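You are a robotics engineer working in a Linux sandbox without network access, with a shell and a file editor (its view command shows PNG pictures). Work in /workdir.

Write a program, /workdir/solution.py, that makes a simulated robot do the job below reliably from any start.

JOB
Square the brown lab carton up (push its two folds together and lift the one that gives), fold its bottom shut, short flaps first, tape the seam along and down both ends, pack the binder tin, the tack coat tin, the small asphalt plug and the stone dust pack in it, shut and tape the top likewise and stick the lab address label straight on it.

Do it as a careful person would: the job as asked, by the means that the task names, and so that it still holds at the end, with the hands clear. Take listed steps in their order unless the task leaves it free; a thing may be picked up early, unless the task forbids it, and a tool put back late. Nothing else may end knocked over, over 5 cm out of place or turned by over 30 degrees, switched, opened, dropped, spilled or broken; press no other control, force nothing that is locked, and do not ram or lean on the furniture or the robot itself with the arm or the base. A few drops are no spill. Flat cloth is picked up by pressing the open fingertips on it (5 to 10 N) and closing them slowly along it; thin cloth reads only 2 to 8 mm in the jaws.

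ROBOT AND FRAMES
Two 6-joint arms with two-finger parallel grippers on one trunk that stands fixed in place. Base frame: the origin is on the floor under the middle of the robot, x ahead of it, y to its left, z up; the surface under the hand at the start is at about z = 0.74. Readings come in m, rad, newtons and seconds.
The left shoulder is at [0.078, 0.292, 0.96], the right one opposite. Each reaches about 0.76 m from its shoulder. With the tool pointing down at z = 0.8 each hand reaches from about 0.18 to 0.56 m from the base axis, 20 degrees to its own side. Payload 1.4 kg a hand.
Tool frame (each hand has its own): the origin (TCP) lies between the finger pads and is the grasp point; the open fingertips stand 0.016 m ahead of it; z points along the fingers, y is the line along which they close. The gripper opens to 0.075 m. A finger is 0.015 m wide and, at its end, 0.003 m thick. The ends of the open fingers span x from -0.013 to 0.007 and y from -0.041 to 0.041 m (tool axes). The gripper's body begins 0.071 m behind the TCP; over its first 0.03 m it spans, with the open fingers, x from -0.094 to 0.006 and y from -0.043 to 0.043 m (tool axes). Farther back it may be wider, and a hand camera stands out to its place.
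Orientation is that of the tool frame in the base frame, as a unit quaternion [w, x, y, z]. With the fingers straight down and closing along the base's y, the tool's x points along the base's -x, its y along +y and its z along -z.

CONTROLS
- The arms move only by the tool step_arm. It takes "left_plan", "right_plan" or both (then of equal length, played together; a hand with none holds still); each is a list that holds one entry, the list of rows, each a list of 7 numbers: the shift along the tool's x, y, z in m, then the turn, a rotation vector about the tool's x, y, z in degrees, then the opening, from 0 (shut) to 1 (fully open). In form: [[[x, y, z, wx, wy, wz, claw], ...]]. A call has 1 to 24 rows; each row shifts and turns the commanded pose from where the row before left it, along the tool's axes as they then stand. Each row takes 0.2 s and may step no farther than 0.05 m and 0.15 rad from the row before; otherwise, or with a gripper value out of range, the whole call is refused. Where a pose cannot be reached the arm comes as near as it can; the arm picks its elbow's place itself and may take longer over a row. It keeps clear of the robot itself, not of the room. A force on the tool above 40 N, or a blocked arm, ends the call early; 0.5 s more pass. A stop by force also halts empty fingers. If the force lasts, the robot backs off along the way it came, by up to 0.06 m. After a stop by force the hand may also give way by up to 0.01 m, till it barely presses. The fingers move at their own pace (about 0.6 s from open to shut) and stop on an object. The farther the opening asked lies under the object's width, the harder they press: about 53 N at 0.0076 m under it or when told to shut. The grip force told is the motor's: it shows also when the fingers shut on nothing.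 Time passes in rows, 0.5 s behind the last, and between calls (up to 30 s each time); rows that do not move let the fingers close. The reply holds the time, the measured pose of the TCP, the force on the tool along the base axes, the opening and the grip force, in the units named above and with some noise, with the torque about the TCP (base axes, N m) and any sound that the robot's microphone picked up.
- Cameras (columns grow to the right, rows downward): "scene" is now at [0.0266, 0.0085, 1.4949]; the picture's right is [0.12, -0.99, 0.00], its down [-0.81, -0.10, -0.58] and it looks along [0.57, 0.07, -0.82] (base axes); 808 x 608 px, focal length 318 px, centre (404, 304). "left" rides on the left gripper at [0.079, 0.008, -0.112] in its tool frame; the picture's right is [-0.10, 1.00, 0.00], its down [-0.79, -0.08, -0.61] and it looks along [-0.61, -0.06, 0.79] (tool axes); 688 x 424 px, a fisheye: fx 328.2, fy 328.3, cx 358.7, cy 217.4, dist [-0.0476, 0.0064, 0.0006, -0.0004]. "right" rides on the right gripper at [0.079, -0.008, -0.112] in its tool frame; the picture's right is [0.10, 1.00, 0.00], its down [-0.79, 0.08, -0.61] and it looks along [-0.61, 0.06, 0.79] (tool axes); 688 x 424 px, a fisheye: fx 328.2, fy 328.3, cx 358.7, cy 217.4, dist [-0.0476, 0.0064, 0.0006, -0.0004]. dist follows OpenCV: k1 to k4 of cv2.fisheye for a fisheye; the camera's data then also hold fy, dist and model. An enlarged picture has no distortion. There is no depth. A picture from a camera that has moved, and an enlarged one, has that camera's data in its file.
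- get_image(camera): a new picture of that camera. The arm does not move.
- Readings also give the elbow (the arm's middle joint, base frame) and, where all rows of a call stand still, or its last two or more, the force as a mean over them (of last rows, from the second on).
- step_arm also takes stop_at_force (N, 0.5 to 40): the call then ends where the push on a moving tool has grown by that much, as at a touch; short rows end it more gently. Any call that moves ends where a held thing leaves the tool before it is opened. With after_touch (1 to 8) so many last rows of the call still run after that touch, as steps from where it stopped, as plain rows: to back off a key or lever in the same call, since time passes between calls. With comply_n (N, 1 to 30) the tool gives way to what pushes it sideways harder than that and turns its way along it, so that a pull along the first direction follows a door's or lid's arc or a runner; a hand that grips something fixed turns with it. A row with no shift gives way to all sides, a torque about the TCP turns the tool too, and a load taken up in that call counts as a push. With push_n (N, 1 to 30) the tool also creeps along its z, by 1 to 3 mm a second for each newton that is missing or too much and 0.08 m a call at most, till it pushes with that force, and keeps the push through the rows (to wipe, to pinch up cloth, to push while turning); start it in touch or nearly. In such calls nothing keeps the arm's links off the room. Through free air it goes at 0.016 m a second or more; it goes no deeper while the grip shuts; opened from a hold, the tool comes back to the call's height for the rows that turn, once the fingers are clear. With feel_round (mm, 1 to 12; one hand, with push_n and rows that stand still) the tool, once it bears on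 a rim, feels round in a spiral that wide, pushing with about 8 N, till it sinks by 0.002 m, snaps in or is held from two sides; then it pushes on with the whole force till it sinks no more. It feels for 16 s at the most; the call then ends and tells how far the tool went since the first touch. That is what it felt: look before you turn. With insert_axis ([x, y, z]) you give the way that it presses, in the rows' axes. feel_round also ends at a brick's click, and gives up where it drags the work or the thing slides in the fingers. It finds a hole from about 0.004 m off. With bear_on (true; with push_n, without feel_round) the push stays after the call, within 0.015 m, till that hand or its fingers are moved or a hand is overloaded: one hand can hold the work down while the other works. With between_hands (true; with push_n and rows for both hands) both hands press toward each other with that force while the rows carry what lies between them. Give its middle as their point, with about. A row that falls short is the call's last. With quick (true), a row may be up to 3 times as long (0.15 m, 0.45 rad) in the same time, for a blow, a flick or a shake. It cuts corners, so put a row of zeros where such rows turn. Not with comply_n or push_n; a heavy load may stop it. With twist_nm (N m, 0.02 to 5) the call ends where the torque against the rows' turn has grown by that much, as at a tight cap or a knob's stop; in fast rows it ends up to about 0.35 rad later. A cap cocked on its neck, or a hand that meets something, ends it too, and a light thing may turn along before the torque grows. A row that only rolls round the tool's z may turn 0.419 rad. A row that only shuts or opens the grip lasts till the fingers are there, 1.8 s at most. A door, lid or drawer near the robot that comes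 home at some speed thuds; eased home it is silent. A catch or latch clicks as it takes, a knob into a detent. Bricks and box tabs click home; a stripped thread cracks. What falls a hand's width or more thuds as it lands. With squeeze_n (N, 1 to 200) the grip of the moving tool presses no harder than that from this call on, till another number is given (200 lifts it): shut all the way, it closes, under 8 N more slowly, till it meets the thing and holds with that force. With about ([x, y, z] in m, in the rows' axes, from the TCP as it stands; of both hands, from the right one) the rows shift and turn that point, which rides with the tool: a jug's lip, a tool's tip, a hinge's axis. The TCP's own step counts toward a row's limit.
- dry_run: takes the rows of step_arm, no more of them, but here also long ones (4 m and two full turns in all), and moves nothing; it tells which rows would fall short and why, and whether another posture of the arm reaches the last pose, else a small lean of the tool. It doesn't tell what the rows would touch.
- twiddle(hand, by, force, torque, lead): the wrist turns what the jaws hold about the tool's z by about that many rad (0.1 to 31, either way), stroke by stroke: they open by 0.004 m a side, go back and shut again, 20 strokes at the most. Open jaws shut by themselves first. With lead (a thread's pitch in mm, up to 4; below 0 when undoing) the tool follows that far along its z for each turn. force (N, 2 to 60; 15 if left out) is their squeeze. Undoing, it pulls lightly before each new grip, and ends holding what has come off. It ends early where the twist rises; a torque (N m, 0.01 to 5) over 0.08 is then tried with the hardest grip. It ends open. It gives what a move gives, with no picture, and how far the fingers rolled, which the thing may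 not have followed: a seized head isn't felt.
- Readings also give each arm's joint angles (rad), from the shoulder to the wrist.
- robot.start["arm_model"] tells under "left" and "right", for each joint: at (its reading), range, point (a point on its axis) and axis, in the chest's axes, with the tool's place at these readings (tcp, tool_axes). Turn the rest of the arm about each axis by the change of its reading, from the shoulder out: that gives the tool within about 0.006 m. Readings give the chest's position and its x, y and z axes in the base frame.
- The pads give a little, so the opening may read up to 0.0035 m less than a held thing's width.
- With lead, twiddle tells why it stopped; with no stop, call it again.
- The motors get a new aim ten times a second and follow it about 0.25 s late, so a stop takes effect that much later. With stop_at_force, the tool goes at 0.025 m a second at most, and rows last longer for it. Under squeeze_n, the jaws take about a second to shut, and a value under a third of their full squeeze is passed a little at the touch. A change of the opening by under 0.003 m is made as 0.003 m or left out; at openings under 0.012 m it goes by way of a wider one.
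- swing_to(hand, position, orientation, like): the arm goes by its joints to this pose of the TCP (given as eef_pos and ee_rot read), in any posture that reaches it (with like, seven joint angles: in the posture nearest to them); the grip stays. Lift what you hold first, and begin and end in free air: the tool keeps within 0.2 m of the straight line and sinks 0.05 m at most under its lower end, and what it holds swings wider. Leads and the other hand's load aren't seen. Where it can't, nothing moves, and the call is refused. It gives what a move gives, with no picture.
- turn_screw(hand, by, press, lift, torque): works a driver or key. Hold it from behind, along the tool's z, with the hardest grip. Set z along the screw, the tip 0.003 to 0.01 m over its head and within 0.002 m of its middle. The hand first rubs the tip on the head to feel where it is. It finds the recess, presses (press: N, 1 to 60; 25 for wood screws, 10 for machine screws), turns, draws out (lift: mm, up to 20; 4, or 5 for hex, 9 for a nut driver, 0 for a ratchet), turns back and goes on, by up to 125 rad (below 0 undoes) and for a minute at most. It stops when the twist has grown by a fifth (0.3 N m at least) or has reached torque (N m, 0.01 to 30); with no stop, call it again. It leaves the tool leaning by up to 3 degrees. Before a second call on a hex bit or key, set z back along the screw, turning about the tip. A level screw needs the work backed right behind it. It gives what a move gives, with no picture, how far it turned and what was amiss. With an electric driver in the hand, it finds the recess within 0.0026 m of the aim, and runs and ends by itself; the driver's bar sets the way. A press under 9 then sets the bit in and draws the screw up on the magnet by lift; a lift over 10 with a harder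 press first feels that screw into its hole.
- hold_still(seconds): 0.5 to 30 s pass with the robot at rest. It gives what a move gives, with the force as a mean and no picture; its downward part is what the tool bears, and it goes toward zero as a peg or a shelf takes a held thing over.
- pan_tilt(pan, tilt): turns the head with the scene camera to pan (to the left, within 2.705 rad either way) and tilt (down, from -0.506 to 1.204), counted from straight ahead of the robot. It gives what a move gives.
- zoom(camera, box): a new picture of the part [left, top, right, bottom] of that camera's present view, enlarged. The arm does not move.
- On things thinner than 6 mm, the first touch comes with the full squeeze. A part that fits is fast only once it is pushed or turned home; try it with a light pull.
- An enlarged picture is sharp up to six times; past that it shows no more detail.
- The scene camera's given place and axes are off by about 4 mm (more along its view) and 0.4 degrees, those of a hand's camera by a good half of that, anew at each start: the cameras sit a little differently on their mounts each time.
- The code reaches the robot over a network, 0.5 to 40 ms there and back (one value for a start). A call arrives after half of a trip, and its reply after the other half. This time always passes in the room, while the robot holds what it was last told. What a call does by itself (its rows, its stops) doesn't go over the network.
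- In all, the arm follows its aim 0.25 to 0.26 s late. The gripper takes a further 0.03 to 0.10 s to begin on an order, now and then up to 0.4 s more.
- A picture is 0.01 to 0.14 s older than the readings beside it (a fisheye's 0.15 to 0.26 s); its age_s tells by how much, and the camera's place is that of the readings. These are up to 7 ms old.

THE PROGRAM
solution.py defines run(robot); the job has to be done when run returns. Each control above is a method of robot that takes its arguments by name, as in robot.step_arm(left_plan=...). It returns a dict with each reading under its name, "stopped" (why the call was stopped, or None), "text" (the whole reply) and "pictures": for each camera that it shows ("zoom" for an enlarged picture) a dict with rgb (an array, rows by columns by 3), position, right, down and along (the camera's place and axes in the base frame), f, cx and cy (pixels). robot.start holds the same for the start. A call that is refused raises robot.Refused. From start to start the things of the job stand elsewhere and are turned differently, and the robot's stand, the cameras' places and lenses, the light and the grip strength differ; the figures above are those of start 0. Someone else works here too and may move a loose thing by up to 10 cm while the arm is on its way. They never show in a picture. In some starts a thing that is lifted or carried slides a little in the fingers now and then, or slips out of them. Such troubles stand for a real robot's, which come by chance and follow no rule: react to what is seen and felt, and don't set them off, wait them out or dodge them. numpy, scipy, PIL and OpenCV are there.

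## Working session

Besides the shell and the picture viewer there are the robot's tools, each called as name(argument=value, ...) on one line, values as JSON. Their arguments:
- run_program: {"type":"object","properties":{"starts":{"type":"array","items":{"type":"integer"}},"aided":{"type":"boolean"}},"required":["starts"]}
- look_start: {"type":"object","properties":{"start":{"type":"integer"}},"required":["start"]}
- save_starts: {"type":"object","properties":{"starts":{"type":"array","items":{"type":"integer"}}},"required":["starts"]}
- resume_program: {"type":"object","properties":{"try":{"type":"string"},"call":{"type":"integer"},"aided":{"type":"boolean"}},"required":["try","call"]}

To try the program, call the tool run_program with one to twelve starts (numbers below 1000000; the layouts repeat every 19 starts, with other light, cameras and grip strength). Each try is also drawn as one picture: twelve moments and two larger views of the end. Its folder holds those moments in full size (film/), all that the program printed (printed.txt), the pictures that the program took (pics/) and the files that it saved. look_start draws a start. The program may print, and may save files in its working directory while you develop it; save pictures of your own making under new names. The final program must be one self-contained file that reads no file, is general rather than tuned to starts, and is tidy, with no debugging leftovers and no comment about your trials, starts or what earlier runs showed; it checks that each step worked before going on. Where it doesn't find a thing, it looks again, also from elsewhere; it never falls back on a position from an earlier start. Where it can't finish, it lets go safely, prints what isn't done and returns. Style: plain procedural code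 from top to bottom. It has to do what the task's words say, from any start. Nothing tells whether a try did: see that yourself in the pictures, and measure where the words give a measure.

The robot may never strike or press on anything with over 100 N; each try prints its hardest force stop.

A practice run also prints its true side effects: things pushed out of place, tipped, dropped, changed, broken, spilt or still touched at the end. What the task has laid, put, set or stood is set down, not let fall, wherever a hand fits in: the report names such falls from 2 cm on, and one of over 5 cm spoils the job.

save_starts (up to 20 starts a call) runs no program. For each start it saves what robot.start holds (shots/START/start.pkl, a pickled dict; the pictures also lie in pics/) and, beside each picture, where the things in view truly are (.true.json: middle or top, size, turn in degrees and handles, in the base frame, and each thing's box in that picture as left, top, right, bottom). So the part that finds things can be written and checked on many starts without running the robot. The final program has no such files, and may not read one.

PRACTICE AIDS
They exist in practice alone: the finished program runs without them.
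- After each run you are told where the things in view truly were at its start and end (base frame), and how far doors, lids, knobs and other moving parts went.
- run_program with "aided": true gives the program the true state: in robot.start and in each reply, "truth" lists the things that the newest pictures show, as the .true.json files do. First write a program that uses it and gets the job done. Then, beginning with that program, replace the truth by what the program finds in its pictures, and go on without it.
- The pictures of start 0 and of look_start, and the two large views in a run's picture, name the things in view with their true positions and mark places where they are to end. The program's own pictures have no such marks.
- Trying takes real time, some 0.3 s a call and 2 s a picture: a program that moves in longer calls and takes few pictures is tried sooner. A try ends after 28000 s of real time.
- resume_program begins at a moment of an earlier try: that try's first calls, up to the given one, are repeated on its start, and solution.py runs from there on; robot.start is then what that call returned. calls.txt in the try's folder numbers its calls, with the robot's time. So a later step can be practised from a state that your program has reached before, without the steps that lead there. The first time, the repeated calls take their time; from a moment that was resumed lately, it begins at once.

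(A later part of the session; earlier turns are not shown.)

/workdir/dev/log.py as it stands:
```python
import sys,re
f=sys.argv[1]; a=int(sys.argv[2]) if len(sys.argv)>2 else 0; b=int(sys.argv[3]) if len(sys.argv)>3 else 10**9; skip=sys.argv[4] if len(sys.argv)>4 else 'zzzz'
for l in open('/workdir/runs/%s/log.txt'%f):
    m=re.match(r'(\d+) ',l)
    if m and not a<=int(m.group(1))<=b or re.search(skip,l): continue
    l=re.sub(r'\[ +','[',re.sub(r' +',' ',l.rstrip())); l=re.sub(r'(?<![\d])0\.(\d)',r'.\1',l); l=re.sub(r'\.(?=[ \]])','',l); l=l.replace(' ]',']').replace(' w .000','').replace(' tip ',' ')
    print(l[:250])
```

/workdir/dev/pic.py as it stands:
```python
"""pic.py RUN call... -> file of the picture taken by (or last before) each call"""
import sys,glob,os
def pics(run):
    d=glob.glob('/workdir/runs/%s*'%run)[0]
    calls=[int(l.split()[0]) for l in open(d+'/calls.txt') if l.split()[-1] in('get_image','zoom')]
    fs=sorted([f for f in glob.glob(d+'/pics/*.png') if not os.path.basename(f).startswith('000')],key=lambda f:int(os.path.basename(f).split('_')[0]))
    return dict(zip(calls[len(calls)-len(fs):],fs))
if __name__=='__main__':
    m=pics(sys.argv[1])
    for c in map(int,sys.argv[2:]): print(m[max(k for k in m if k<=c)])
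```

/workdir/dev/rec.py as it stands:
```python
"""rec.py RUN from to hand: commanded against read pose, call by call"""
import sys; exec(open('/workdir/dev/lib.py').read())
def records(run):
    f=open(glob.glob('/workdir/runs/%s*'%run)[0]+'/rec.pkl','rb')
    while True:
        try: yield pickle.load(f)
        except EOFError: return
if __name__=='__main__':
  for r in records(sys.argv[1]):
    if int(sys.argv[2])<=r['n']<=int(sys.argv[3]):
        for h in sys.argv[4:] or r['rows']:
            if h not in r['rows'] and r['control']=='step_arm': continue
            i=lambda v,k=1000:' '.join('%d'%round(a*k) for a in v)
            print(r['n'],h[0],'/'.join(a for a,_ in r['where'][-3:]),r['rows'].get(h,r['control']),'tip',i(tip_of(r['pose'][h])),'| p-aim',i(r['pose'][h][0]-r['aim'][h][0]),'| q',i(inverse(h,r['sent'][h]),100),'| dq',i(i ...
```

```bash
cd /workdir && wc -l src/*.py && cat src/85_label.py
```

```text
   220 src/10_base.py
   137 src/20_shapes.py
   128 src/24_room.py
   155 src/26_motion.py
   181 src/30_pictures.py
   239 src/40_finding.py
   139 src/50_calibrate.py
   236 src/60_handling.py
   156 src/65_squaring.py
   130 src/70_turning.py
   217 src/75_closing.py
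   163 src/80_packing.py
   117 src/85_label.py
    59 src/90_run.py
  2277 total
# ---------------------------------------------------------------- the label

THIRD = LABEL[0] / 3  # the label bends at its thirds
DIPS = (60, 68, 76, 83)
BACK_OFF = 0.018  # the lower finger comes down this far from the label's end


def pinching(point, forward, dip, style, opening=0.0):
    """The left hand with its lower fingertip at a point. The pads' plane dips along the label by
    an angle; the style tells which finger is the lower one and how the hand is swung in that plane."""
    side, swing = style
    z, down = cos(dip) * forward - sin(dip) * Z, -sin(dip) * forward - cos(dip) * Z
    return tip_at(point - opening / 2 * down, axes(side * cross(down, z), z) @ rot(Y, side * swing))


def pinch_depth(dip):
    """How far the lower fingertip can reach past the label's edge before the upper one meets the label."""
    return min(0.014, OPEN * cos(dip) / sin(dip) - 0.001)


def picking(label, dip, style, raised=0.0, opening=OPEN, back=-0.003):
    """The lower finger at the label's overhanging end, which it has raised by an angle."""
    f = toward(label.yaw)
    edge = level(label.at, LABEL_Z) - (THIRD / 2 + back) * f + THIRD * (sin(raised) * Z - cos(raised) * f)
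    return pinching(edge + pinch_depth(dip) * (cos(dip) * f - sin(dip) * Z), f, dip, style, opening)


def laying(middle, u, style, free, slope, up=0.0):
    """The hand when the label's far end is in its place and its free length slopes up by an angle."""
    point = middle + LABEL[0] / 2 * u + free * (sin(slope) * Z - cos(slope) * u) + up * Z
    return pinching(point, u, np.interp(slope, (5, 25, 56), (30, 35, 45)), style)


def label_place():
    centre, u, v = frame()
    return centre + (WALL / 2 + BOARD) * Z - 0.043 * v, u


def take_label():
    """Raise the overhanging end with one finger and shut the other on it."""
    label, (middle, u) = locate("label"), label_place()
    world, above_carton = obstacles(["label", "feeder"]), obstacles(["carton"])

    def measures(option):
        dip, style = option[0], option[1:]
        yield room("left", picking(label, dip, style, back=BACK_OFF), world, OPEN)
        yield room("left", moved(picking(label, dip, style, back=BACK_OFF), 0.04 * Z), world, OPEN)
        yield room("left", moved(picking(label, dip, style, dip, 0.0), 0.05 * Z), world, 0.0)
        yield from (room("left", laying(middle, u, style, 0.1, slope, up), above_carton, 0.0) for slope, up in ((5, 0), (56, 0.04)))

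    options = sorted(product(DIPS, (1, -1), range(-45, 46, 15)), key=lambda option: option[0] + abs(option[2]) / 2)
    S.pinches.append(choose([option for option in options if option not in S.pinches[-1:]], measures, "pinch the label", 0.01, -0.008))
    dip, *style = S.pinches[-1]
    travel({"left": moved(picking(label, dip, style, back=BACK_OFF), 0.04 * Z)}, OPEN)
    label = note("label", spot("left", "label"))
    ready = picking(label, dip, style, back=BACK_OFF)
    move({"left": [moved(ready, 0.006 * Z)]}, 0.008)
    settle({"left": moved(ready, 0.006 * Z)})
    offset = S.aim["left"][0] - ready[0] - 0.006 * Z
    move({"left": [moved(stop, offset) for stop in (ready, *(picking(label, dip, style, raised) for raised in (0, 15, 30)))]}, 0.003)
    for raised, opening in zip(np.linspace(30, dip, 6)[1:], np.linspace(OPEN, 0, 6)[1:]):
        S.claw["left"] = opening
        move({"left": [moved(picking(label, dip, style, raised, opening), offset)]}, 0.005)
    grip("left", 0.0, squeeze_n=200)
    shift("left", 0.08 * Z, 0.005)
    hanging = part((0, 0, 0.06), rot(Y, -style[0] * style[1]), (LABEL[1] / 2, 0.02, 0.06))
    S.held["left"] = SimpleNamespace(name="label", width=width("left"), weight=0.0, centre=np.zeros(3), skin=skin([hanging]),
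                                     style=style, free=LABEL[0] - pinch_depth(dip))
    del S.things["label"]
    park()
    if seen_from_head("label", label):
        S.held["left"] = None
        note("label", label)
        raise Trouble("the label stayed on its feeder")


def lay_label():
    """Its far end goes down first. The right hand holds it down while the left one pulls off the glue."""
    see_carton()
    load, (middle, u) = S.held["left"], label_place()

    def hand(slope, up=0.0):
        return laying(middle, u, load.style, load.free - 0.002, slope, up)

    def finger(along, force=0.0, up=0.0):
        return pushing("right", tip_at(middle + along * u + up * Z, tool(heading(u) + 170, 25, 0)), -force * Z)

    travel({"left": hand(56, 0.04)})
    move({"left": [hand(56, 0.012)]})
    settle({"left": hand(56, 0.012)})
    S.held["left"] = None
    move({"left": [hand(56, -0.002), *(hand(slope) for slope in (40, 25, 12, 6))]}, 0.005)
    travel({"right": finger(0.02, up=0.04)}, 0.0)
    move({"right": [finger(0.02), finger(0.02, 10)]}, 0.008)
    grip("left", 0.012)
    shift("left", -0.03 * u + 0.004 * Z, 0.004)
    shift("left", -0.02 * u + 0.05 * Z, 0.006)
    park("left")
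    for start, along in ((0.02, -0.04), (-0.04, 0.04)):
        move({"right": [finger(start), finger(start, up=0.02), finger(along, up=0.02), finger(along), finger(along, 8)]}, 0.008)
    move({"right": [finger(0.04), finger(0.04, up=0.05)]}, 0.012)


def stick_label():
    if "label" in S.things:
        take_label()
    if S.held["left"]:
        lay_label()
    park()
    see_carton()
    middle, u = label_place()
    fit = match(aimed(close_up(middle, 0.11), middle, 0.11, 300), "white",
                lambda n: placed(LOOKS["label"].parts, level(n, middle[2]), rot(Z, n[2])), [*middle[:2], heading(u)], [0.01, 0.01, 4])
    if fit.share < 0.6 or abs(fit.numbers[2] - heading(u)) > 10:
        raise Trouble("the label does not lie straight on the carton")
```

```bash
cd /workdir && ls runs | tail -30 && ls runs/099_start217 && tail -40 runs/099_start217/printed.txt
```

```text
094_start205
094_start206
094_start207
094_start208
094_start209
094_start210
094_start211
094_start212
094_start213
095_start202
096_start195
096_start201
096_start202
096_start205
096_start207
096_start211
096_start212
096_start213
097_start202
098_start202
099_start191
099_start195
099_start201
099_start202
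099_start209
099_start213
099_start214
099_start215
099_start216
099_start217
calib.pkl
calls.txt
ckpt0.pkl
ckpt1.pkl
ckpt10.pkl
ckpt11.pkl
ckpt12.pkl
ckpt13.pkl
ckpt14.pkl
ckpt15.pkl
ckpt16.pkl
ckpt17.pkl
ckpt18.pkl
ckpt19.pkl
ckpt2.pkl
ckpt20.pkl
ckpt3.pkl
ckpt4.pkl
ckpt5.pkl
ckpt6.pkl
ckpt7.pkl
ckpt8.pkl
ckpt9.pkl
film
film.png
log.txt
pics
printed.txt
rec.pkl
solution.py
spot114.pkl
spot136.pkl
spot274.pkl
spot390.pkl
spot416.pkl
spot435.pkl
spot458.pkl
spot493.pkl
spot516.pkl
spot545.pkl
spot565.pkl
spot595.pkl
spot616.pkl
spot683.pkl
spot77.pkl
spot773.pkl
tail_0350_scene_True.png
tail_0353_left_True.png
tail_0356_right_True.png
tail_0757_scene_True.png
tail_0761_left_True.png
tail_0764_right_True.png
FAILED stick the label on it
```

```bash
cd /workdir && python3 dev/log.py 099_start217 760 830 | cut -c1-220 | head -90; ls runs/099_start217/pics | tail -30; ls runs/099_start217/film
```

```text
761 1275 taped left True
764 1280 taped right True
764 1280 == step 20 stick the label on it cpu 49
770 1288 seen scene label err [1.1 -1.4] .0 share .80 vis 1.00
770 1288 choose pinch the label [83 1 15] 6
773 1292 seen left label err [.4 -2.5] .3 share .69 vis .90
786 1311 seen scene label None share .50 vis .00
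787 1311 carton upright [.408 -.15] -89.0 fold 90.0 share .96 err [3.5 -1.5] -.0 wall 90 bot -,-,-,- top -,90,-,-
809 1364 carton upright [.408 -.149] -89.2 fold 90.0 share .79 err [2.8 -1.1] .1 wall 90 bot 90,-,90,- top 94,90,90,90
810 1364 stick_label: the label does not lie straight on the carton
811 1364 carton upright [.408 -.149] -89.2 fold 90.0 share .79 err [3.5 -.6] -.2 wall 90 bot -,-,-,- top -,90,-,-
812 1364 stick_label: the label does not lie straight on the carton
813 1364 carton upright [.408 -.148] -89.2 fold 90.0 share .79 err [3.5 -.1] -.2 wall 90 bot -,-,-,- top -,90,-,-
814 1364 stick_label: the label does not lie straight on the carton
815 1364 carton upright [.408 -.15] -89.0 fold 90.0 share .79 err [3.5 -1.5] -.0 wall 90 bot -,-,-,- top -,90,-,-
816 1364 stick_label: the label does not lie straight on the carton
817 1364 carton upright [.408 -.15] -89.2 fold 90.0 share .79 err [3.5 -1.5] -.2 wall 90 bot -,-,-,- top -,90,-,-
818 1364 stick_label: the label does not lie straight on the carton
819 1364 carton upright [.408 -.15] -89.2 fold 90.0 share .79 err [3.5 -1.5] -.2 wall 90 bot -,-,-,- top -,90,-,-
820 1364 stick_label: the label does not lie straight on the carton
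821 1364 carton upright [.408 -.149] -89.2 fold 90.0 share .79 err [3.5 -1] -.2 wall 90 bot -,-,-,- top -,90,-,-
822 1364 stick_label: the label does not lie straight on the carton
823 1364 carton upright [.408 -.149] -89.2 fold 90.0 share .79 err [3.5 -.6] -.2 wall 90 bot -,-,-,- top -,90,-,-
824 1364 stick_label: the label does not lie straight on the carton
824 1364 FAILED stick the label on it
851_zoom.json
851_zoom.png
852_zoom.json
852_zoom.png
853_zoom.json
853_zoom.png
854_zoom.json
854_zoom.png
855_zoom.json
855_zoom.png
856_zoom.json
856_zoom.png
857_zoom.json
857_zoom.png
858_zoom.json
858_zoom.png
859_zoom.json
859_zoom.png
860_zoom.json
860_zoom.png
861_zoom.json
861_zoom.png
862_zoom.json
862_zoom.png
863_zoom.json
863_zoom.png
864_zoom.json
864_zoom.png
865_zoom.json
865_zoom.png
00_0s.png
01_172s.png
02_446s.png
03_577s.png
04_711s.png
05_873s.png
06_1067s.png
07_1171s.png
08_1195s.png
09_1215s.png
10_1240s.png
11_1365s.png
```

```bash
cd /workdir && cat src/10_base.py src/26_motion.py
```

```text
"""Square up the lab carton, tape its bottom, pack it, tape its top and label it.

Lengths are in metres, forces in newtons, joint angles in radians and all other angles in degrees.
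A pose is a pair of a position and a rotation matrix. The carton's axes are u (along its seam, to
the robot's right) and v (across the seam, away from the robot).
"""
from contextlib import suppress
from itertools import islice, product, repeat
from types import SimpleNamespace

import cv2
import numpy as np
from scipy.optimize import least_squares
from scipy.spatial.distance import cdist
from scipy.spatial.transform import Rotation

X, Y, Z = np.eye(3)
TABLE = 0.74
SIDE = {"left": 1.0, "right": -1.0}
OTHER = {"left": "right", "right": "left"}
OPEN = 0.075

S = SimpleNamespace()  # what is known of the robot and the table


class Trouble(Exception):
    """A step did not work."""


# ---------------------------------------------------------------- geometry

def unit(v):
    return np.asarray(v, float) / np.linalg.norm(v)


def cos(angle):
    return np.cos(np.radians(angle))


def sin(angle):
    return np.sin(np.radians(angle))


def cross(a, b):
    return np.array([a[1] * b[2] - a[2] * b[1], a[2] * b[0] - a[0] * b[2], a[0] * b[1] - a[1] * b[0]])


def rot(axis, angle):
    x, y, z = unit(axis)
    k = np.array([[0, -z, y], [z, 0, -x], [-y, x, 0]])
    return np.eye(3) + sin(angle) * k + (1 - cos(angle)) * k @ k


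def rotvec(R):
    return Rotation.from_matrix(R).as_rotvec()


def turned(vector):
    return Rotation.from_rotvec(vector).as_matrix()


def heading(v):
    return np.degrees(np.arctan2(v[1], v[0]))


def toward(angle):
    return np.array([cos(angle), sin(angle), 0.0])


def level(p, z):
    return np.array([p[0], p[1], z])


def apart(a, b):
    """Distance in the table's plane."""
    return float(np.hypot(a[0] - b[0], a[1] - b[1]))


def between(a, b, share):
    return a[0] + (b[0] - a[0]) * share, a[1] @ turned(rotvec(a[1].T @ b[1]) * share)


def tool(azimuth=0.0, pitch=0.0, roll=0.0, yaw=0.0):
    """Fingers down with the camera toward the robot, then pitched forward, swung left and rolled."""
    return rot(Z, azimuth) @ rot(Y, -pitch) @ np.diag([-1.0, 1, -1]) @ rot(X, -yaw) @ rot(Z, roll)


def axes(x, z):
    return np.column_stack([x, cross(z, x), z])


def leaning(inward, along, angle):
    """Fingers that point into a wall and lean along it by an angle, the camera toward the wall."""
    return axes(sin(angle) * inward - cos(angle) * along, cos(angle) * inward + sin(angle) * along)


# ---------------------------------------------------------------- the arms' kinematics

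LOW = np.array([-2.583, -1.535, 0.035, -1.535, -1.535, -2.059])
HIGH = np.array([2.583, 2.059, 3.054, 1.535, 1.535, 2.059])
UPPER, FORE, FORE_BEND, WRIST, HAND, CRANK = 0.2639, 0.2522, 0.2402, 0.074, 0.1662, 0.044
STIFFNESS = np.array([80, 80, 80, 10, 10, 10.0])  # of the motors, N m per rad
GIVE = np.array([0, 0.0015, 0.0015, 0.012, 0.012, 0.012])  # between motor and link, rad per N m


def base(hand):
    return np.array([0.06, 0.3 * SIDE[hand], 0.96])


def nearer_hand(place):
    return "left" if place[1] > 0 else "right"


def chain(hand, q):
    """The tool's pose, and a point and an axis for each joint."""
    out = np.array([np.cos(q[0]), np.sin(q[0]), 0.0])
    side = np.array([-out[1], out[0], 0.0])
    pitch = q[1] + q[2] + q[3]
    upper, fore, last, below = (out * np.sin(a) + Z * np.cos(a)
                                for a in (q[1], q[1] + q[2] - FORE_BEND, pitch, pitch + np.pi / 2))
    shoulder = base(hand) + 0.02 * out
    elbow = shoulder + UPPER * upper
    wrist = elbow + FORE * fore
    knuckle = wrist + WRIST * last
    z = last * np.cos(q[4]) + side * np.sin(q[4])
    x = below * np.cos(q[5]) + cross(z, below) * np.sin(q[5])
    return ((knuckle + HAND * z + CRANK * x, axes(x, z)),
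            np.array([base(hand), shoulder, elbow, wrist, knuckle, knuckle]),
            np.array([Z, side, side, side, -below, z]))


def forward(hand, q):
    return chain(hand, q)[0]


def inverse(hand, pose):
    """Joint angles for a pose; beyond its reach the arm is left stretched."""
    p, R = pose
    x, z = R[:, 0], R[:, 2]
    knuckle = p - HAND * z - CRANK * x - base(hand)
    azimuth = np.arctan2(knuckle[1], knuckle[0])
    out = np.array([np.cos(azimuth), np.sin(azimuth), 0.0])
    yaw = np.arcsin(np.clip(z[1] * out[0] - z[0] * out[1], -1, 1))
    pitch = (np.arctan2(z @ out, z[2]) + np.pi / 4) % (2 * np.pi) - np.pi / 4
    below = out * np.cos(pitch) - Z * np.sin(pitch)
    roll = np.arctan2(x @ cross(z, below), x @ below)
    a, b = knuckle @ out - 0.02 - WRIST * np.sin(pitch), knuckle[2] - WRIST * np.cos(pitch)
    bend = np.arccos(np.clip((a * a + b * b - UPPER ** 2 - FORE ** 2) / (2 * UPPER * FORE), -1, 1))
    shoulder = np.arctan2(a, b) - np.arctan2(FORE * np.sin(bend), UPPER + FORE * np.cos(bend))
    return np.array([azimuth, shoulder, bend + FORE_BEND, pitch - shoulder - bend - FORE_BEND, yaw, roll])


def levers(hand, q, point):
    """How a point on the hand moves with each joint, a row per joint."""
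    _, origins, pivots = chain(hand, q)
    return np.cross(pivots, point - origins)


def sag(hand, q):
    """How far each link hangs off its motor under the arm's own weight."""
    (p, R), origins, pivots = chain(hand, q)
    centres = np.array([origins[1:3].mean(0), origins[2:4].mean(0), origins[4], p + R @ [-0.03, 0, -0.1]])
    carried = np.array([[1, 1, .35, .65]] * 2 + [[0, 1, .35, .65], [0, 0, .35, .65]] + [[0, 0, 0, .65]] * 2)
    moments = carried @ centres - carried.sum(1)[:, None] * origins
    return -9.81 * GIVE * (pivots[:, 0] * moments[:, 1] - pivots[:, 1] * moments[:, 0])


def true_pose(hand, q, error):
    """Where the tool is when the motors read q, given the six joints' and the base's errors."""
    p, R = forward(hand, q + error[:6] + sag(hand, q))
    return p + error[6:9], R


def motor_angles(hand, pose):
    """What the motors must read for the tool to be truly at a pose."""
    q = inverse(hand, (pose[0] - S.error[hand][6:9], pose[1]))
    return q - S.error[hand][:6] - sag(hand, q)


def freedom(hand, pose):
    """How far the nearest joint is from its limit; below zero the pose is out of reach."""
    q = inverse(hand, (pose[0] - S.error[hand][6:9], pose[1]))
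    stretch = 0.5 * (q[2] - FORE_BEND - 0.15)
    q = q - S.error[hand][:6]
    return min((q - LOW).min(), (HIGH - q).min(), stretch)


def eased(hand, pose):
    """Where the wrist can't bend far enough for a pose, the fingers' pitch gives way and their place stays."""
    p, R = pose
    for _ in range(6):
        q = inverse(hand, (p - S.error[hand][6:9], R)) - S.error[hand][:6]
        if q[3] < HIGH[3] - 0.035:
            break
        R = turned(0.65 * (q[3] - HIGH[3] + 0.04) * np.array([np.sin(q[0]), -np.cos(q[0]), 0])) @ R
    return p, R


def pushing(hand, pose, force, point=None):
    """The aim that makes the soft arm, resting at a pose, push with a force at a point (the fingertips).
    An aim too far off would count as a blocked arm, which limits the force."""
    point = tip_of(pose) if point is None else point
    q = inverse(hand, eased(hand, pose))
    bend = levers(hand, q, point) @ force * (1 / STIFFNESS + GIVE)
    return forward(hand, q + bend * 0.1 / max(0.1, np.linalg.norm(bend @ levers(hand, q, pose[0]))))


def tip_of(pose):
    return pose[0] + 0.016 * pose[1][:, 2]


def tip_at(point, R, offset=(0, 0, 0)):
    """The pose that puts the fingertips, or a spot beside them in tool axes, at a point."""
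    return point - R @ (np.asarray(offset) + 0.016 * Z), R


def moved(pose, shift):
    return pose[0] + shift, pose[1]


# ---------------------------------------------------------------- driving the arms

PARK = {hand: (np.array([0.2, 0.52 * side, 1.05]), tool(55 * side, 20)) for hand, side in SIDE.items()}


def ask(control, **arguments):
    reply = getattr(S.robot, control)(**arguments)
    if "left_eef_pos" in reply:
        S.reply = reply
    S.heard += " ".join(line for line in reply["text"].split("\n") if line.startswith("heard"))
    return reply


def wait(seconds):
    for _ in range(int(np.ceil(seconds / 30))):
        ask("hold_still", seconds=seconds / np.ceil(seconds / 30))


def read_pose(reply, hand):
    return np.array(reply[hand + "_eef_pos"]), Rotation.from_quat(np.roll(reply[hand + "_ee_rot"], -1)).as_matrix()


def burden(hand, q):
    """The torques that the load in a hand puts on the joints."""
    if not S.held[hand]:
        return np.zeros(6)
    p, R = forward(hand, q)
    return -S.held[hand].weight * levers(hand, q, p + R @ S.held[hand].centre)[:, 2]


def pose(hand):
    """Where the tool truly is."""
    q = inverse(hand, read_pose(S.reply, hand))
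    return true_pose(hand, q + burden(hand, q) * GIVE, S.error[hand])


def tip(hand):
    return tip_of(pose(hand))


def width(hand):
    return S.reply[hand + "_grip_width"]


def command(hand, aim):
    """What to ask of the robot for the tool to get to an aim; never a joint's end or a stretched elbow."""
    q = motor_angles(hand, aim)
    q -= burden(hand, q) * (1 / STIFFNESS + GIVE)
    q += max(0, FORE_BEND + 0.16 - q[2]) * np.array([0, -0.5, 1, -0.5, 0, 0])
    return forward(hand, np.clip(q, LOW + 0.01, HIGH - 0.01))


def anchor(hand, aim):
    """Rows are steps from the commanded pose, which a stop or a joint's end leaves unknown: set it anew."""
    S.aim[hand] = aim
    p, R = S.sent[hand] = command(hand, aim)
    with suppress(S.robot.Refused):
        ask("swing_to", hand=hand, position=p.tolist(), like=list(S.reply[hand + "_joint angles"]),
            orientation=np.roll(Rotation.from_matrix(R).as_quat(), 1).tolist())


def take_stock():
    for hand in SIDE:
        anchor(hand, pose(hand))


def play(paths, **options):
    """Send a pose per row for each hand."""
    rows = {hand: [] for hand in paths}
    for k in range(max(map(len, paths.values()))):
        aims = {hand: eased(hand, path[min(k, len(path) - 1)]) for hand, path in paths.items()}
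        goals = {hand: command(hand, aim) for hand, aim in aims.items()}
        count = max(rows_between(S.sent[hand], goal, 0.049, 0.148) for hand, goal in goals.items())
        for hand, goal in goals.items():
            (p, R), whole = S.sent[hand], S.sent[hand]
            for q, Q in (between(whole, goal, (i + 1) / count) for i in range(count)):
                rows[hand].append([*(R.T @ (q - p)).tolist(), *np.degrees(rotvec(R.T @ Q)).tolist(), S.claw[hand] / OPEN])
                p, R = q, Q
            S.sent[hand], S.aim[hand] = goal, aims[hand]
    for k in range(0, max(map(len, rows.values())), 24):
        reply = ask("step_arm", **{hand + "_plan": [plan[k:k + 24]] for hand, plan in rows.items()}, **options)
        short = [line for line in reply["text"].split("\n") if "out of reach" in line or "would meet" in line]
        if reply["stopped"] or short:
            take_stock()
            raise Trouble(f"the move was stopped: {reply['stopped'] or short[0]}")


def move(ways, step=0.01, turn=0.08, **options):
    """Both hands in step, in straight lines through their lists of poses."""
    paths, last = {hand: [] for hand in ways}, dict(S.aim)
    for poses in zip(*ways.values()):
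        count = max(rows_between(last[hand], goal, step, turn) for hand, goal in zip(ways, poses))
        for hand, goal in zip(ways, poses):
            paths[hand] += [between(last[hand], goal, (k + 1) / count) for k in range(count)]
            last[hand] = goal
    play(paths, **options)


def together(*stops):
    """Ways for move() from poses that the hands are to pass at the same time."""
    return {hand: [stop[hand] for stop in stops] for hand in stops[0]}


def shift(hand, by, step=0.01):
    move({hand: [moved(S.aim[hand], by)]}, step)


def grip(hand, opening, **options):
    S.claw[hand] = opening
    play({hand: [S.aim[hand]] * 4}, **options)


def settle(goals, tolerance=0.0012):
    """Nudge the aims until the soft arms have truly got to these poses."""
    for _ in range(4):
        misses = {hand: (goal[0] - pose(hand)[0], goal[1] @ pose(hand)[1].T) for hand, goal in goals.items()}
        nudges = {hand: [(S.aim[hand][0] + way, turn @ S.aim[hand][1])] for hand, (way, turn) in misses.items()
                  if np.abs(way).max() > tolerance}
        if not nudges:
            return
        if max(np.linalg.norm(way) for way, _ in misses.values()) > 0.018:
            raise Trouble("a hand is held up")
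        move(nudges, 0.02)


def travel(goals, opening=None):
    """Through free air to a pose for one or both hands, together if they can't meet."""
    goals = {hand: eased(hand, goal) for hand, goal in goals.items()}
    for hand in goals:
        if opening is not None and not S.held[hand]:
            S.claw[hand] = opening
    if len(goals) == 2:
        paths = {hand: route(hand, S.aim[hand], goal) for hand, goal in goals.items()}
        if all(paths.values()):
            least = min(0.02, between_arms(S.aim) - 0.005, between_arms(goals) - 0.005)
            if all(between_arms({hand: path[min(k, len(path) - 1)] for hand, path in paths.items()}) > least
                   for k in range(max(map(len, paths.values())))):
                return play(paths)
    for order in (list(goals), list(goals)[::-1])[:len(goals)]:
        places, paths = dict(S.aim), {}
        for hand in order:
            paths[hand], places[hand] = route(hand, places[hand], goals[hand], places[OTHER[hand]]), goals[hand]
        if all(paths.values()):
            return [play({hand: paths[hand]}) for hand in order]
    raise Trouble("no free way was found for the arm")


def park(*hands):
    away = {hand: PARK[hand] for hand in hands or SIDE if np.linalg.norm(S.aim[hand][0] - PARK[hand][0]) > 0.005}
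    if away:
        travel(away)
    for hand in away:
        anchor(hand, S.aim[hand])
```

```bash
cd /workdir && python3 dev/rec.py 099_start217 770 810 left | cut -c1-200; python3 dev/pic.py 099_start217 770 771 772 773 786 787 809 810; cat dev/sheet.py | head -30
```

```text
771 l stick_label/take_label/travel 8 tip 220 327 854 | p-aim 2 1 2 | q 61 -4 242 93 -26 -67 | dq -1 0 -1 1 1 -1 | F 0 2 2 w75 left joints allow a turn about the tool's z of: [2.967, -1.222]
772 l take_label/spot/wait hold_still tip 219 327 854 | p-aim 2 1 2 | q 61 -4 242 93 -26 -67 | dq -1 0 -1 1 1 -1 | F 0 1 1 w75 
774 l stick_label/take_label/move 5 tip 219 325 818 | p-aim 2 0 0 | q 61 5 250 76 -26 -67 | dq -1 0 -1 0 0 0 | F 1 1 2 w75 left joints allow a turn about the tool's z of: [2.967, -0.175]
775 l take_label/settle/move 1 tip 216 324 817 | p-aim 1 -1 0 | q 62 5 251 76 -26 -67 | dq -1 0 -1 0 0 0 | F 2 1 0 w75 left joints allow a turn about the tool's z of: [2.967, 0.0]
776 l stick_label/take_label/move 17 tip 235 317 829 | p-aim -5 0 -1 | q 52 6 242 80 -27 -76 | dq 1 1 0 1 1 1 | F -2 1 -2 w75 left joints allow a turn about the tool's z of: [3.142, -1.222]
777 l stick_label/take_label/move 2 tip 233 318 834 | p-aim -3 -1 -1 | q 53 4 242 83 -27 -75 | dq 0 0 0 1 1 0 | F -2 -3 -1 w60 left joints allow a turn about the tool's z of: [3.142, -1.222]
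778 l stick_label/take_label/move 1 tip 233 318 838 | p-aim -2 -1 -1 | q 54 2 242 85 -27 -74 | dq 0 0 0 0 0 0 | F 4 4 -2 w48 left joints allow a turn about the tool's z of: [3.142, -1.222]
779 l stick_label/take_label/move 1 tip 232 319 841 | p-aim -1 -1 -1 | q 55 1 242 87 -27 -74 | dq 0 0 0 0 0 0 | F 5 1 -2 w36 left joints allow a turn about the tool's z of: [3.142, -1.222]
780 l stick_label/take_label/move 1 tip 231 319 842 | p-aim -1 -1 -1 | q 55 1 241 88 -27 -74 | dq 0 0 1 0 0 0 | F 2 1 -2 w24 left joints allow a turn about the tool's z of: [3.142, -1.222]
781 l stick_label/take_label/move 1 tip 232 320 844 | p-aim 0 0 0 | q 55 0 241 88 -27 -73 | dq 0 0 0 0 0 0 | F 0 -1 0 w1 left joints allow a turn about the tool's z of: [3.142, -1.222]
782 l stick_label/take_label/grip 4 tip 232 320 844 | p-aim 0 0 0 | q 55 0 241 88 -27 -73 | dq 0 0 0 0 0 0 | F 1 -2 -1 w1 left joints allow a turn about the tool's z of: [3.142, -1.222]
783 l take_label/shift/move 16 tip 230 318 923 | p-aim -1 -2 -1 | q 55 -14 219 125 -27 -73 | dq 0 0 1 0 0 0 | F -1 0 -4 w1 left joints allow a turn about the tool's z of: [3.142, -1.222]
784 l take_label/park/travel 7 tip 202 522 1035 | p-aim -1 -2 0 | q 99 -14 167 129 -1 -1 | dq 0 0 0 1 0 0 | F -2 -5 -6 w1 left joints allow a turn about the tool's z of: [2.094, -2.094]
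785 l take_label/park/anchor swing_to tip 203 523 1036 | p-aim 0 -1 1 | q 99 -14 167 129 -1 -1 | dq 0 0 0 1 0 0 | F 0 -2 0 w1 
788 l stick_label/lay_label/travel 24 tip 393 -120 980 | p-aim 27 29 7 | q -70 103 52 126 -76 -78 | dq 7 -7 8 -2 3 3 | F 9 -5 3 w1 left joints allow a turn about the tool's z of: [0.349, -1.222]
789 l stick_label/lay_label/travel 1 tip 366 -150 973 | p-aim 1 0 0 | q -70 103 52 126 -76 -78 | dq 0 2 -4 3 1 0 | F -8 7 -3 w1 left joints allow a turn about the tool's z of: [0.175, -1.222]
790 l stick_label/lay_label/move 3 tip 365 -150 941 | p-aim 0 0 -4 | q -70 98 72 111 -76 -78 | dq 0 2 -2 2 0 0 | F 7 -5 2 w1 left joints allow a turn about the tool's z of: [2.967, -1.222]
791 l lay_label/settle/move 1 tip 365 -150 944 | p-aim 0 0 -5 | q -69 97 74 109 -77 -79 | dq 0 1 -1 0 1 0 | F 1 -1 -1 w1 left joints allow a turn about the tool's z of: [2.967, -1.222]
792 l lay_label/settle/move 1 tip 365 -150 949 | p-aim 0 -1 -1 | q -69 97 73 110 -77 -78 | dq 0 1 -1 0 0 0 | F 8 -6 2 w1 left joints allow a turn about the tool's z of: [2.967, -1.222]
793 l lay_label/settle/move 1 tip 365 -149 947 | p-aim 0 0 1 | q -69 98 73 110 -77 -78 | dq 0 0 0 0 0 0 | F -9 6 -2 w1 left joints allow a turn about the tool's z of: [2.967, -1.222]
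794 l lay_label/settle/move 1 tip 364 -150 947 | p-aim -1 -1 3 | q -70 98 72 111 -76 -78 | dq 0 0 0 0 0 0 | F -12 9 -3 w1 left joints allow a turn about the tool's z of: [2.967, -1.222]
795 l stick_label/lay_label/move 23 tip 365 -106 861 | p-aim 1 -1 3 | q -58 87 146 36 -100 -75 | dq 0 0 -1 1 0 0 | F 0 -1 2 w1 left joints allow a turn about the tool's z of: [2.793, -1.222]
798 l stick_label/lay_label/grip 4 tip 365 -106 861 | p-aim 1 -1 3 | q -58 87 146 36 -100 -75 | dq 0 0 -1 1 0 0 | F -1 0 2 w12 left joints allow a turn about the tool's z of: [2.793, -1.222]
799 l lay_label/shift/move 8 tip 363 -74 859 | p-aim -1 0 -3 | q -53 82 152 42 -102 -66 | dq 0 1 -1 1 0 0 | F -4 1 -1 w12 left joints allow a turn about the tool's z of: [2.793, -1.396]
800 l lay_label/shift/move 9 tip 363 -54 907 | p-aim 0 0 -5 | q -49 70 150 62 -103 -59 | dq 0 1 -1 1 0 1 | F 5 -4 -3 w12 left joints allow a turn about the tool's z of: [2.793, -1.396]
801 l lay_label/park/travel 19 tip 202 526 1035 | p-aim -1 1 0 | q 99 -14 167 129 -1 -1 | dq 1 0 0 0 -1 1 | F 4 4 5 w12 left joints allow a turn about the tool's z of: [2.094, -2.094]
802 l lay_label/park/anchor swing_to tip 203 525 1035 | p-aim 0 0 0 | q 99 -14 167 129 -1 -1 | dq 1 0 0 0 -1 0 | F -4 -2 -6 w12 
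808 l stick_label/park/anchor swing_to tip 203 525 1034 | p-aim 0 1 -1 | q 99 -14 167 129 -1 -1 | dq 0 0 0 0 0 0 | F 0 2 1 w12 
/workdir/runs/099_start217/pics/810_zoom.png
/workdir/runs/099_start217/pics/810_zoom.png
/workdir/runs/099_start217/pics/810_zoom.png
/workdir/runs/099_start217/pics/813_left.png
/workdir/runs/099_start217/pics/826_zoom.png
/workdir/runs/099_start217/pics/827_zoom.png
/workdir/runs/099_start217/pics/850_zoom.png
/workdir/runs/099_start217/pics/851_zoom.png
import sys,glob
from PIL import Image,ImageDraw
def sheet(files,out,cols=2,w=700):
    ims=[Image.open(f).convert('RGB') for f in files]
    ims=[i.resize((w,int(i.height*w/i.width)),Image.LANCZOS) for i in ims]
    rows=[ims[i:i+cols] for i in range(0,len(ims),cols)]
    W=Image.new('RGB',(w*cols,sum(max(i.height for i in r) for r in rows))); y=0;k=0
    for r in rows:
        for j,i in enumerate(r):
            ImageDraw.Draw(i).text((3,3),files[k].split('/')[-1][:-4],fill=(255,255,0)); W.paste(i,(j*w,y)); k+=1
        y+=max(i.height for i in r)
    W.save(out)
if __name__=='__main__':
    sheet(sys.argv[3:],'/tmp/s.png',int(sys.argv[1]),int(sys.argv[2]))
```

```bash
cd /workdir && R=runs/099_start217; ls $R/pics | grep png | sed -n '1,400p' | tail -50 | tr '\n' ' '; python3 dev/sheet.py 2 700 $R/pics/810_zoom.png $R/pics/813_left.png $R/pics/826_zoom.png $R/pics/850_zoom.png; grep -n "heard" $R/calls.txt | tail -5; sed -n '770,800p' $R/calls.txt | cut -c1-160
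```

```text
719_scene.png 720_zoom.png 723_right.png 731_right.png 738_zoom.png 741_right.png 743_scene.png 745_scene.png 747_scene.png 748_right.png 750_scene.png 752_scene.png 755_right.png 758_scene.png 761_scene.png 763_scene.png 765_scene.png 768_right.png 770_scene.png 772_scene.png 774_scene.png 776_scene.png 782_scene.png 784_scene.png 785_right.png 796_zoom.png 797_zoom.png 801_left.png 804_right.png 809_scene.png 810_zoom.png 813_left.png 826_zoom.png 827_zoom.png 850_zoom.png 851_zoom.png 852_zoom.png 853_zoom.png 854_zoom.png 855_zoom.png 856_zoom.png 857_zoom.png 858_zoom.png 859_zoom.png 860_zoom.png 861_zoom.png 862_zoom.png 863_zoom.png 864_zoom.png 865_zoom.png 770 1288.4 s zoom
771 1290.7 s step_arm
772 1291.7 s hold_still
773 1291.7 s get_image
774 1293.4 s step_arm
775 1294.1 s step_arm
776 1298.0 s step_arm
777 1299.1 s step_arm
778 1300.0 s step_arm
779 1300.8 s step_arm
780 1301.5 s step_arm
781 1303.3 s step_arm
782 1304.6 s step_arm
783 1308.4 s step_arm
784 1310.3 s step_arm
785 1311.1 s swing_to
786 1311.1 s zoom
787 1311.2 s zoom
788 1316.7 s step_arm
789 1317.5 s step_arm
790 1318.6 s step_arm
791 1319.4 s step_arm
792 1320.1 s step_arm
793 1320.9 s step_arm
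794 1321.6 s step_arm
795 1326.8 s step_arm
796 1331.2 s step_arm
797 1333.7 s step_arm
798 1335.3 s step_arm
799 1337.4 s step_arm
800 1339.7 s step_arm
```

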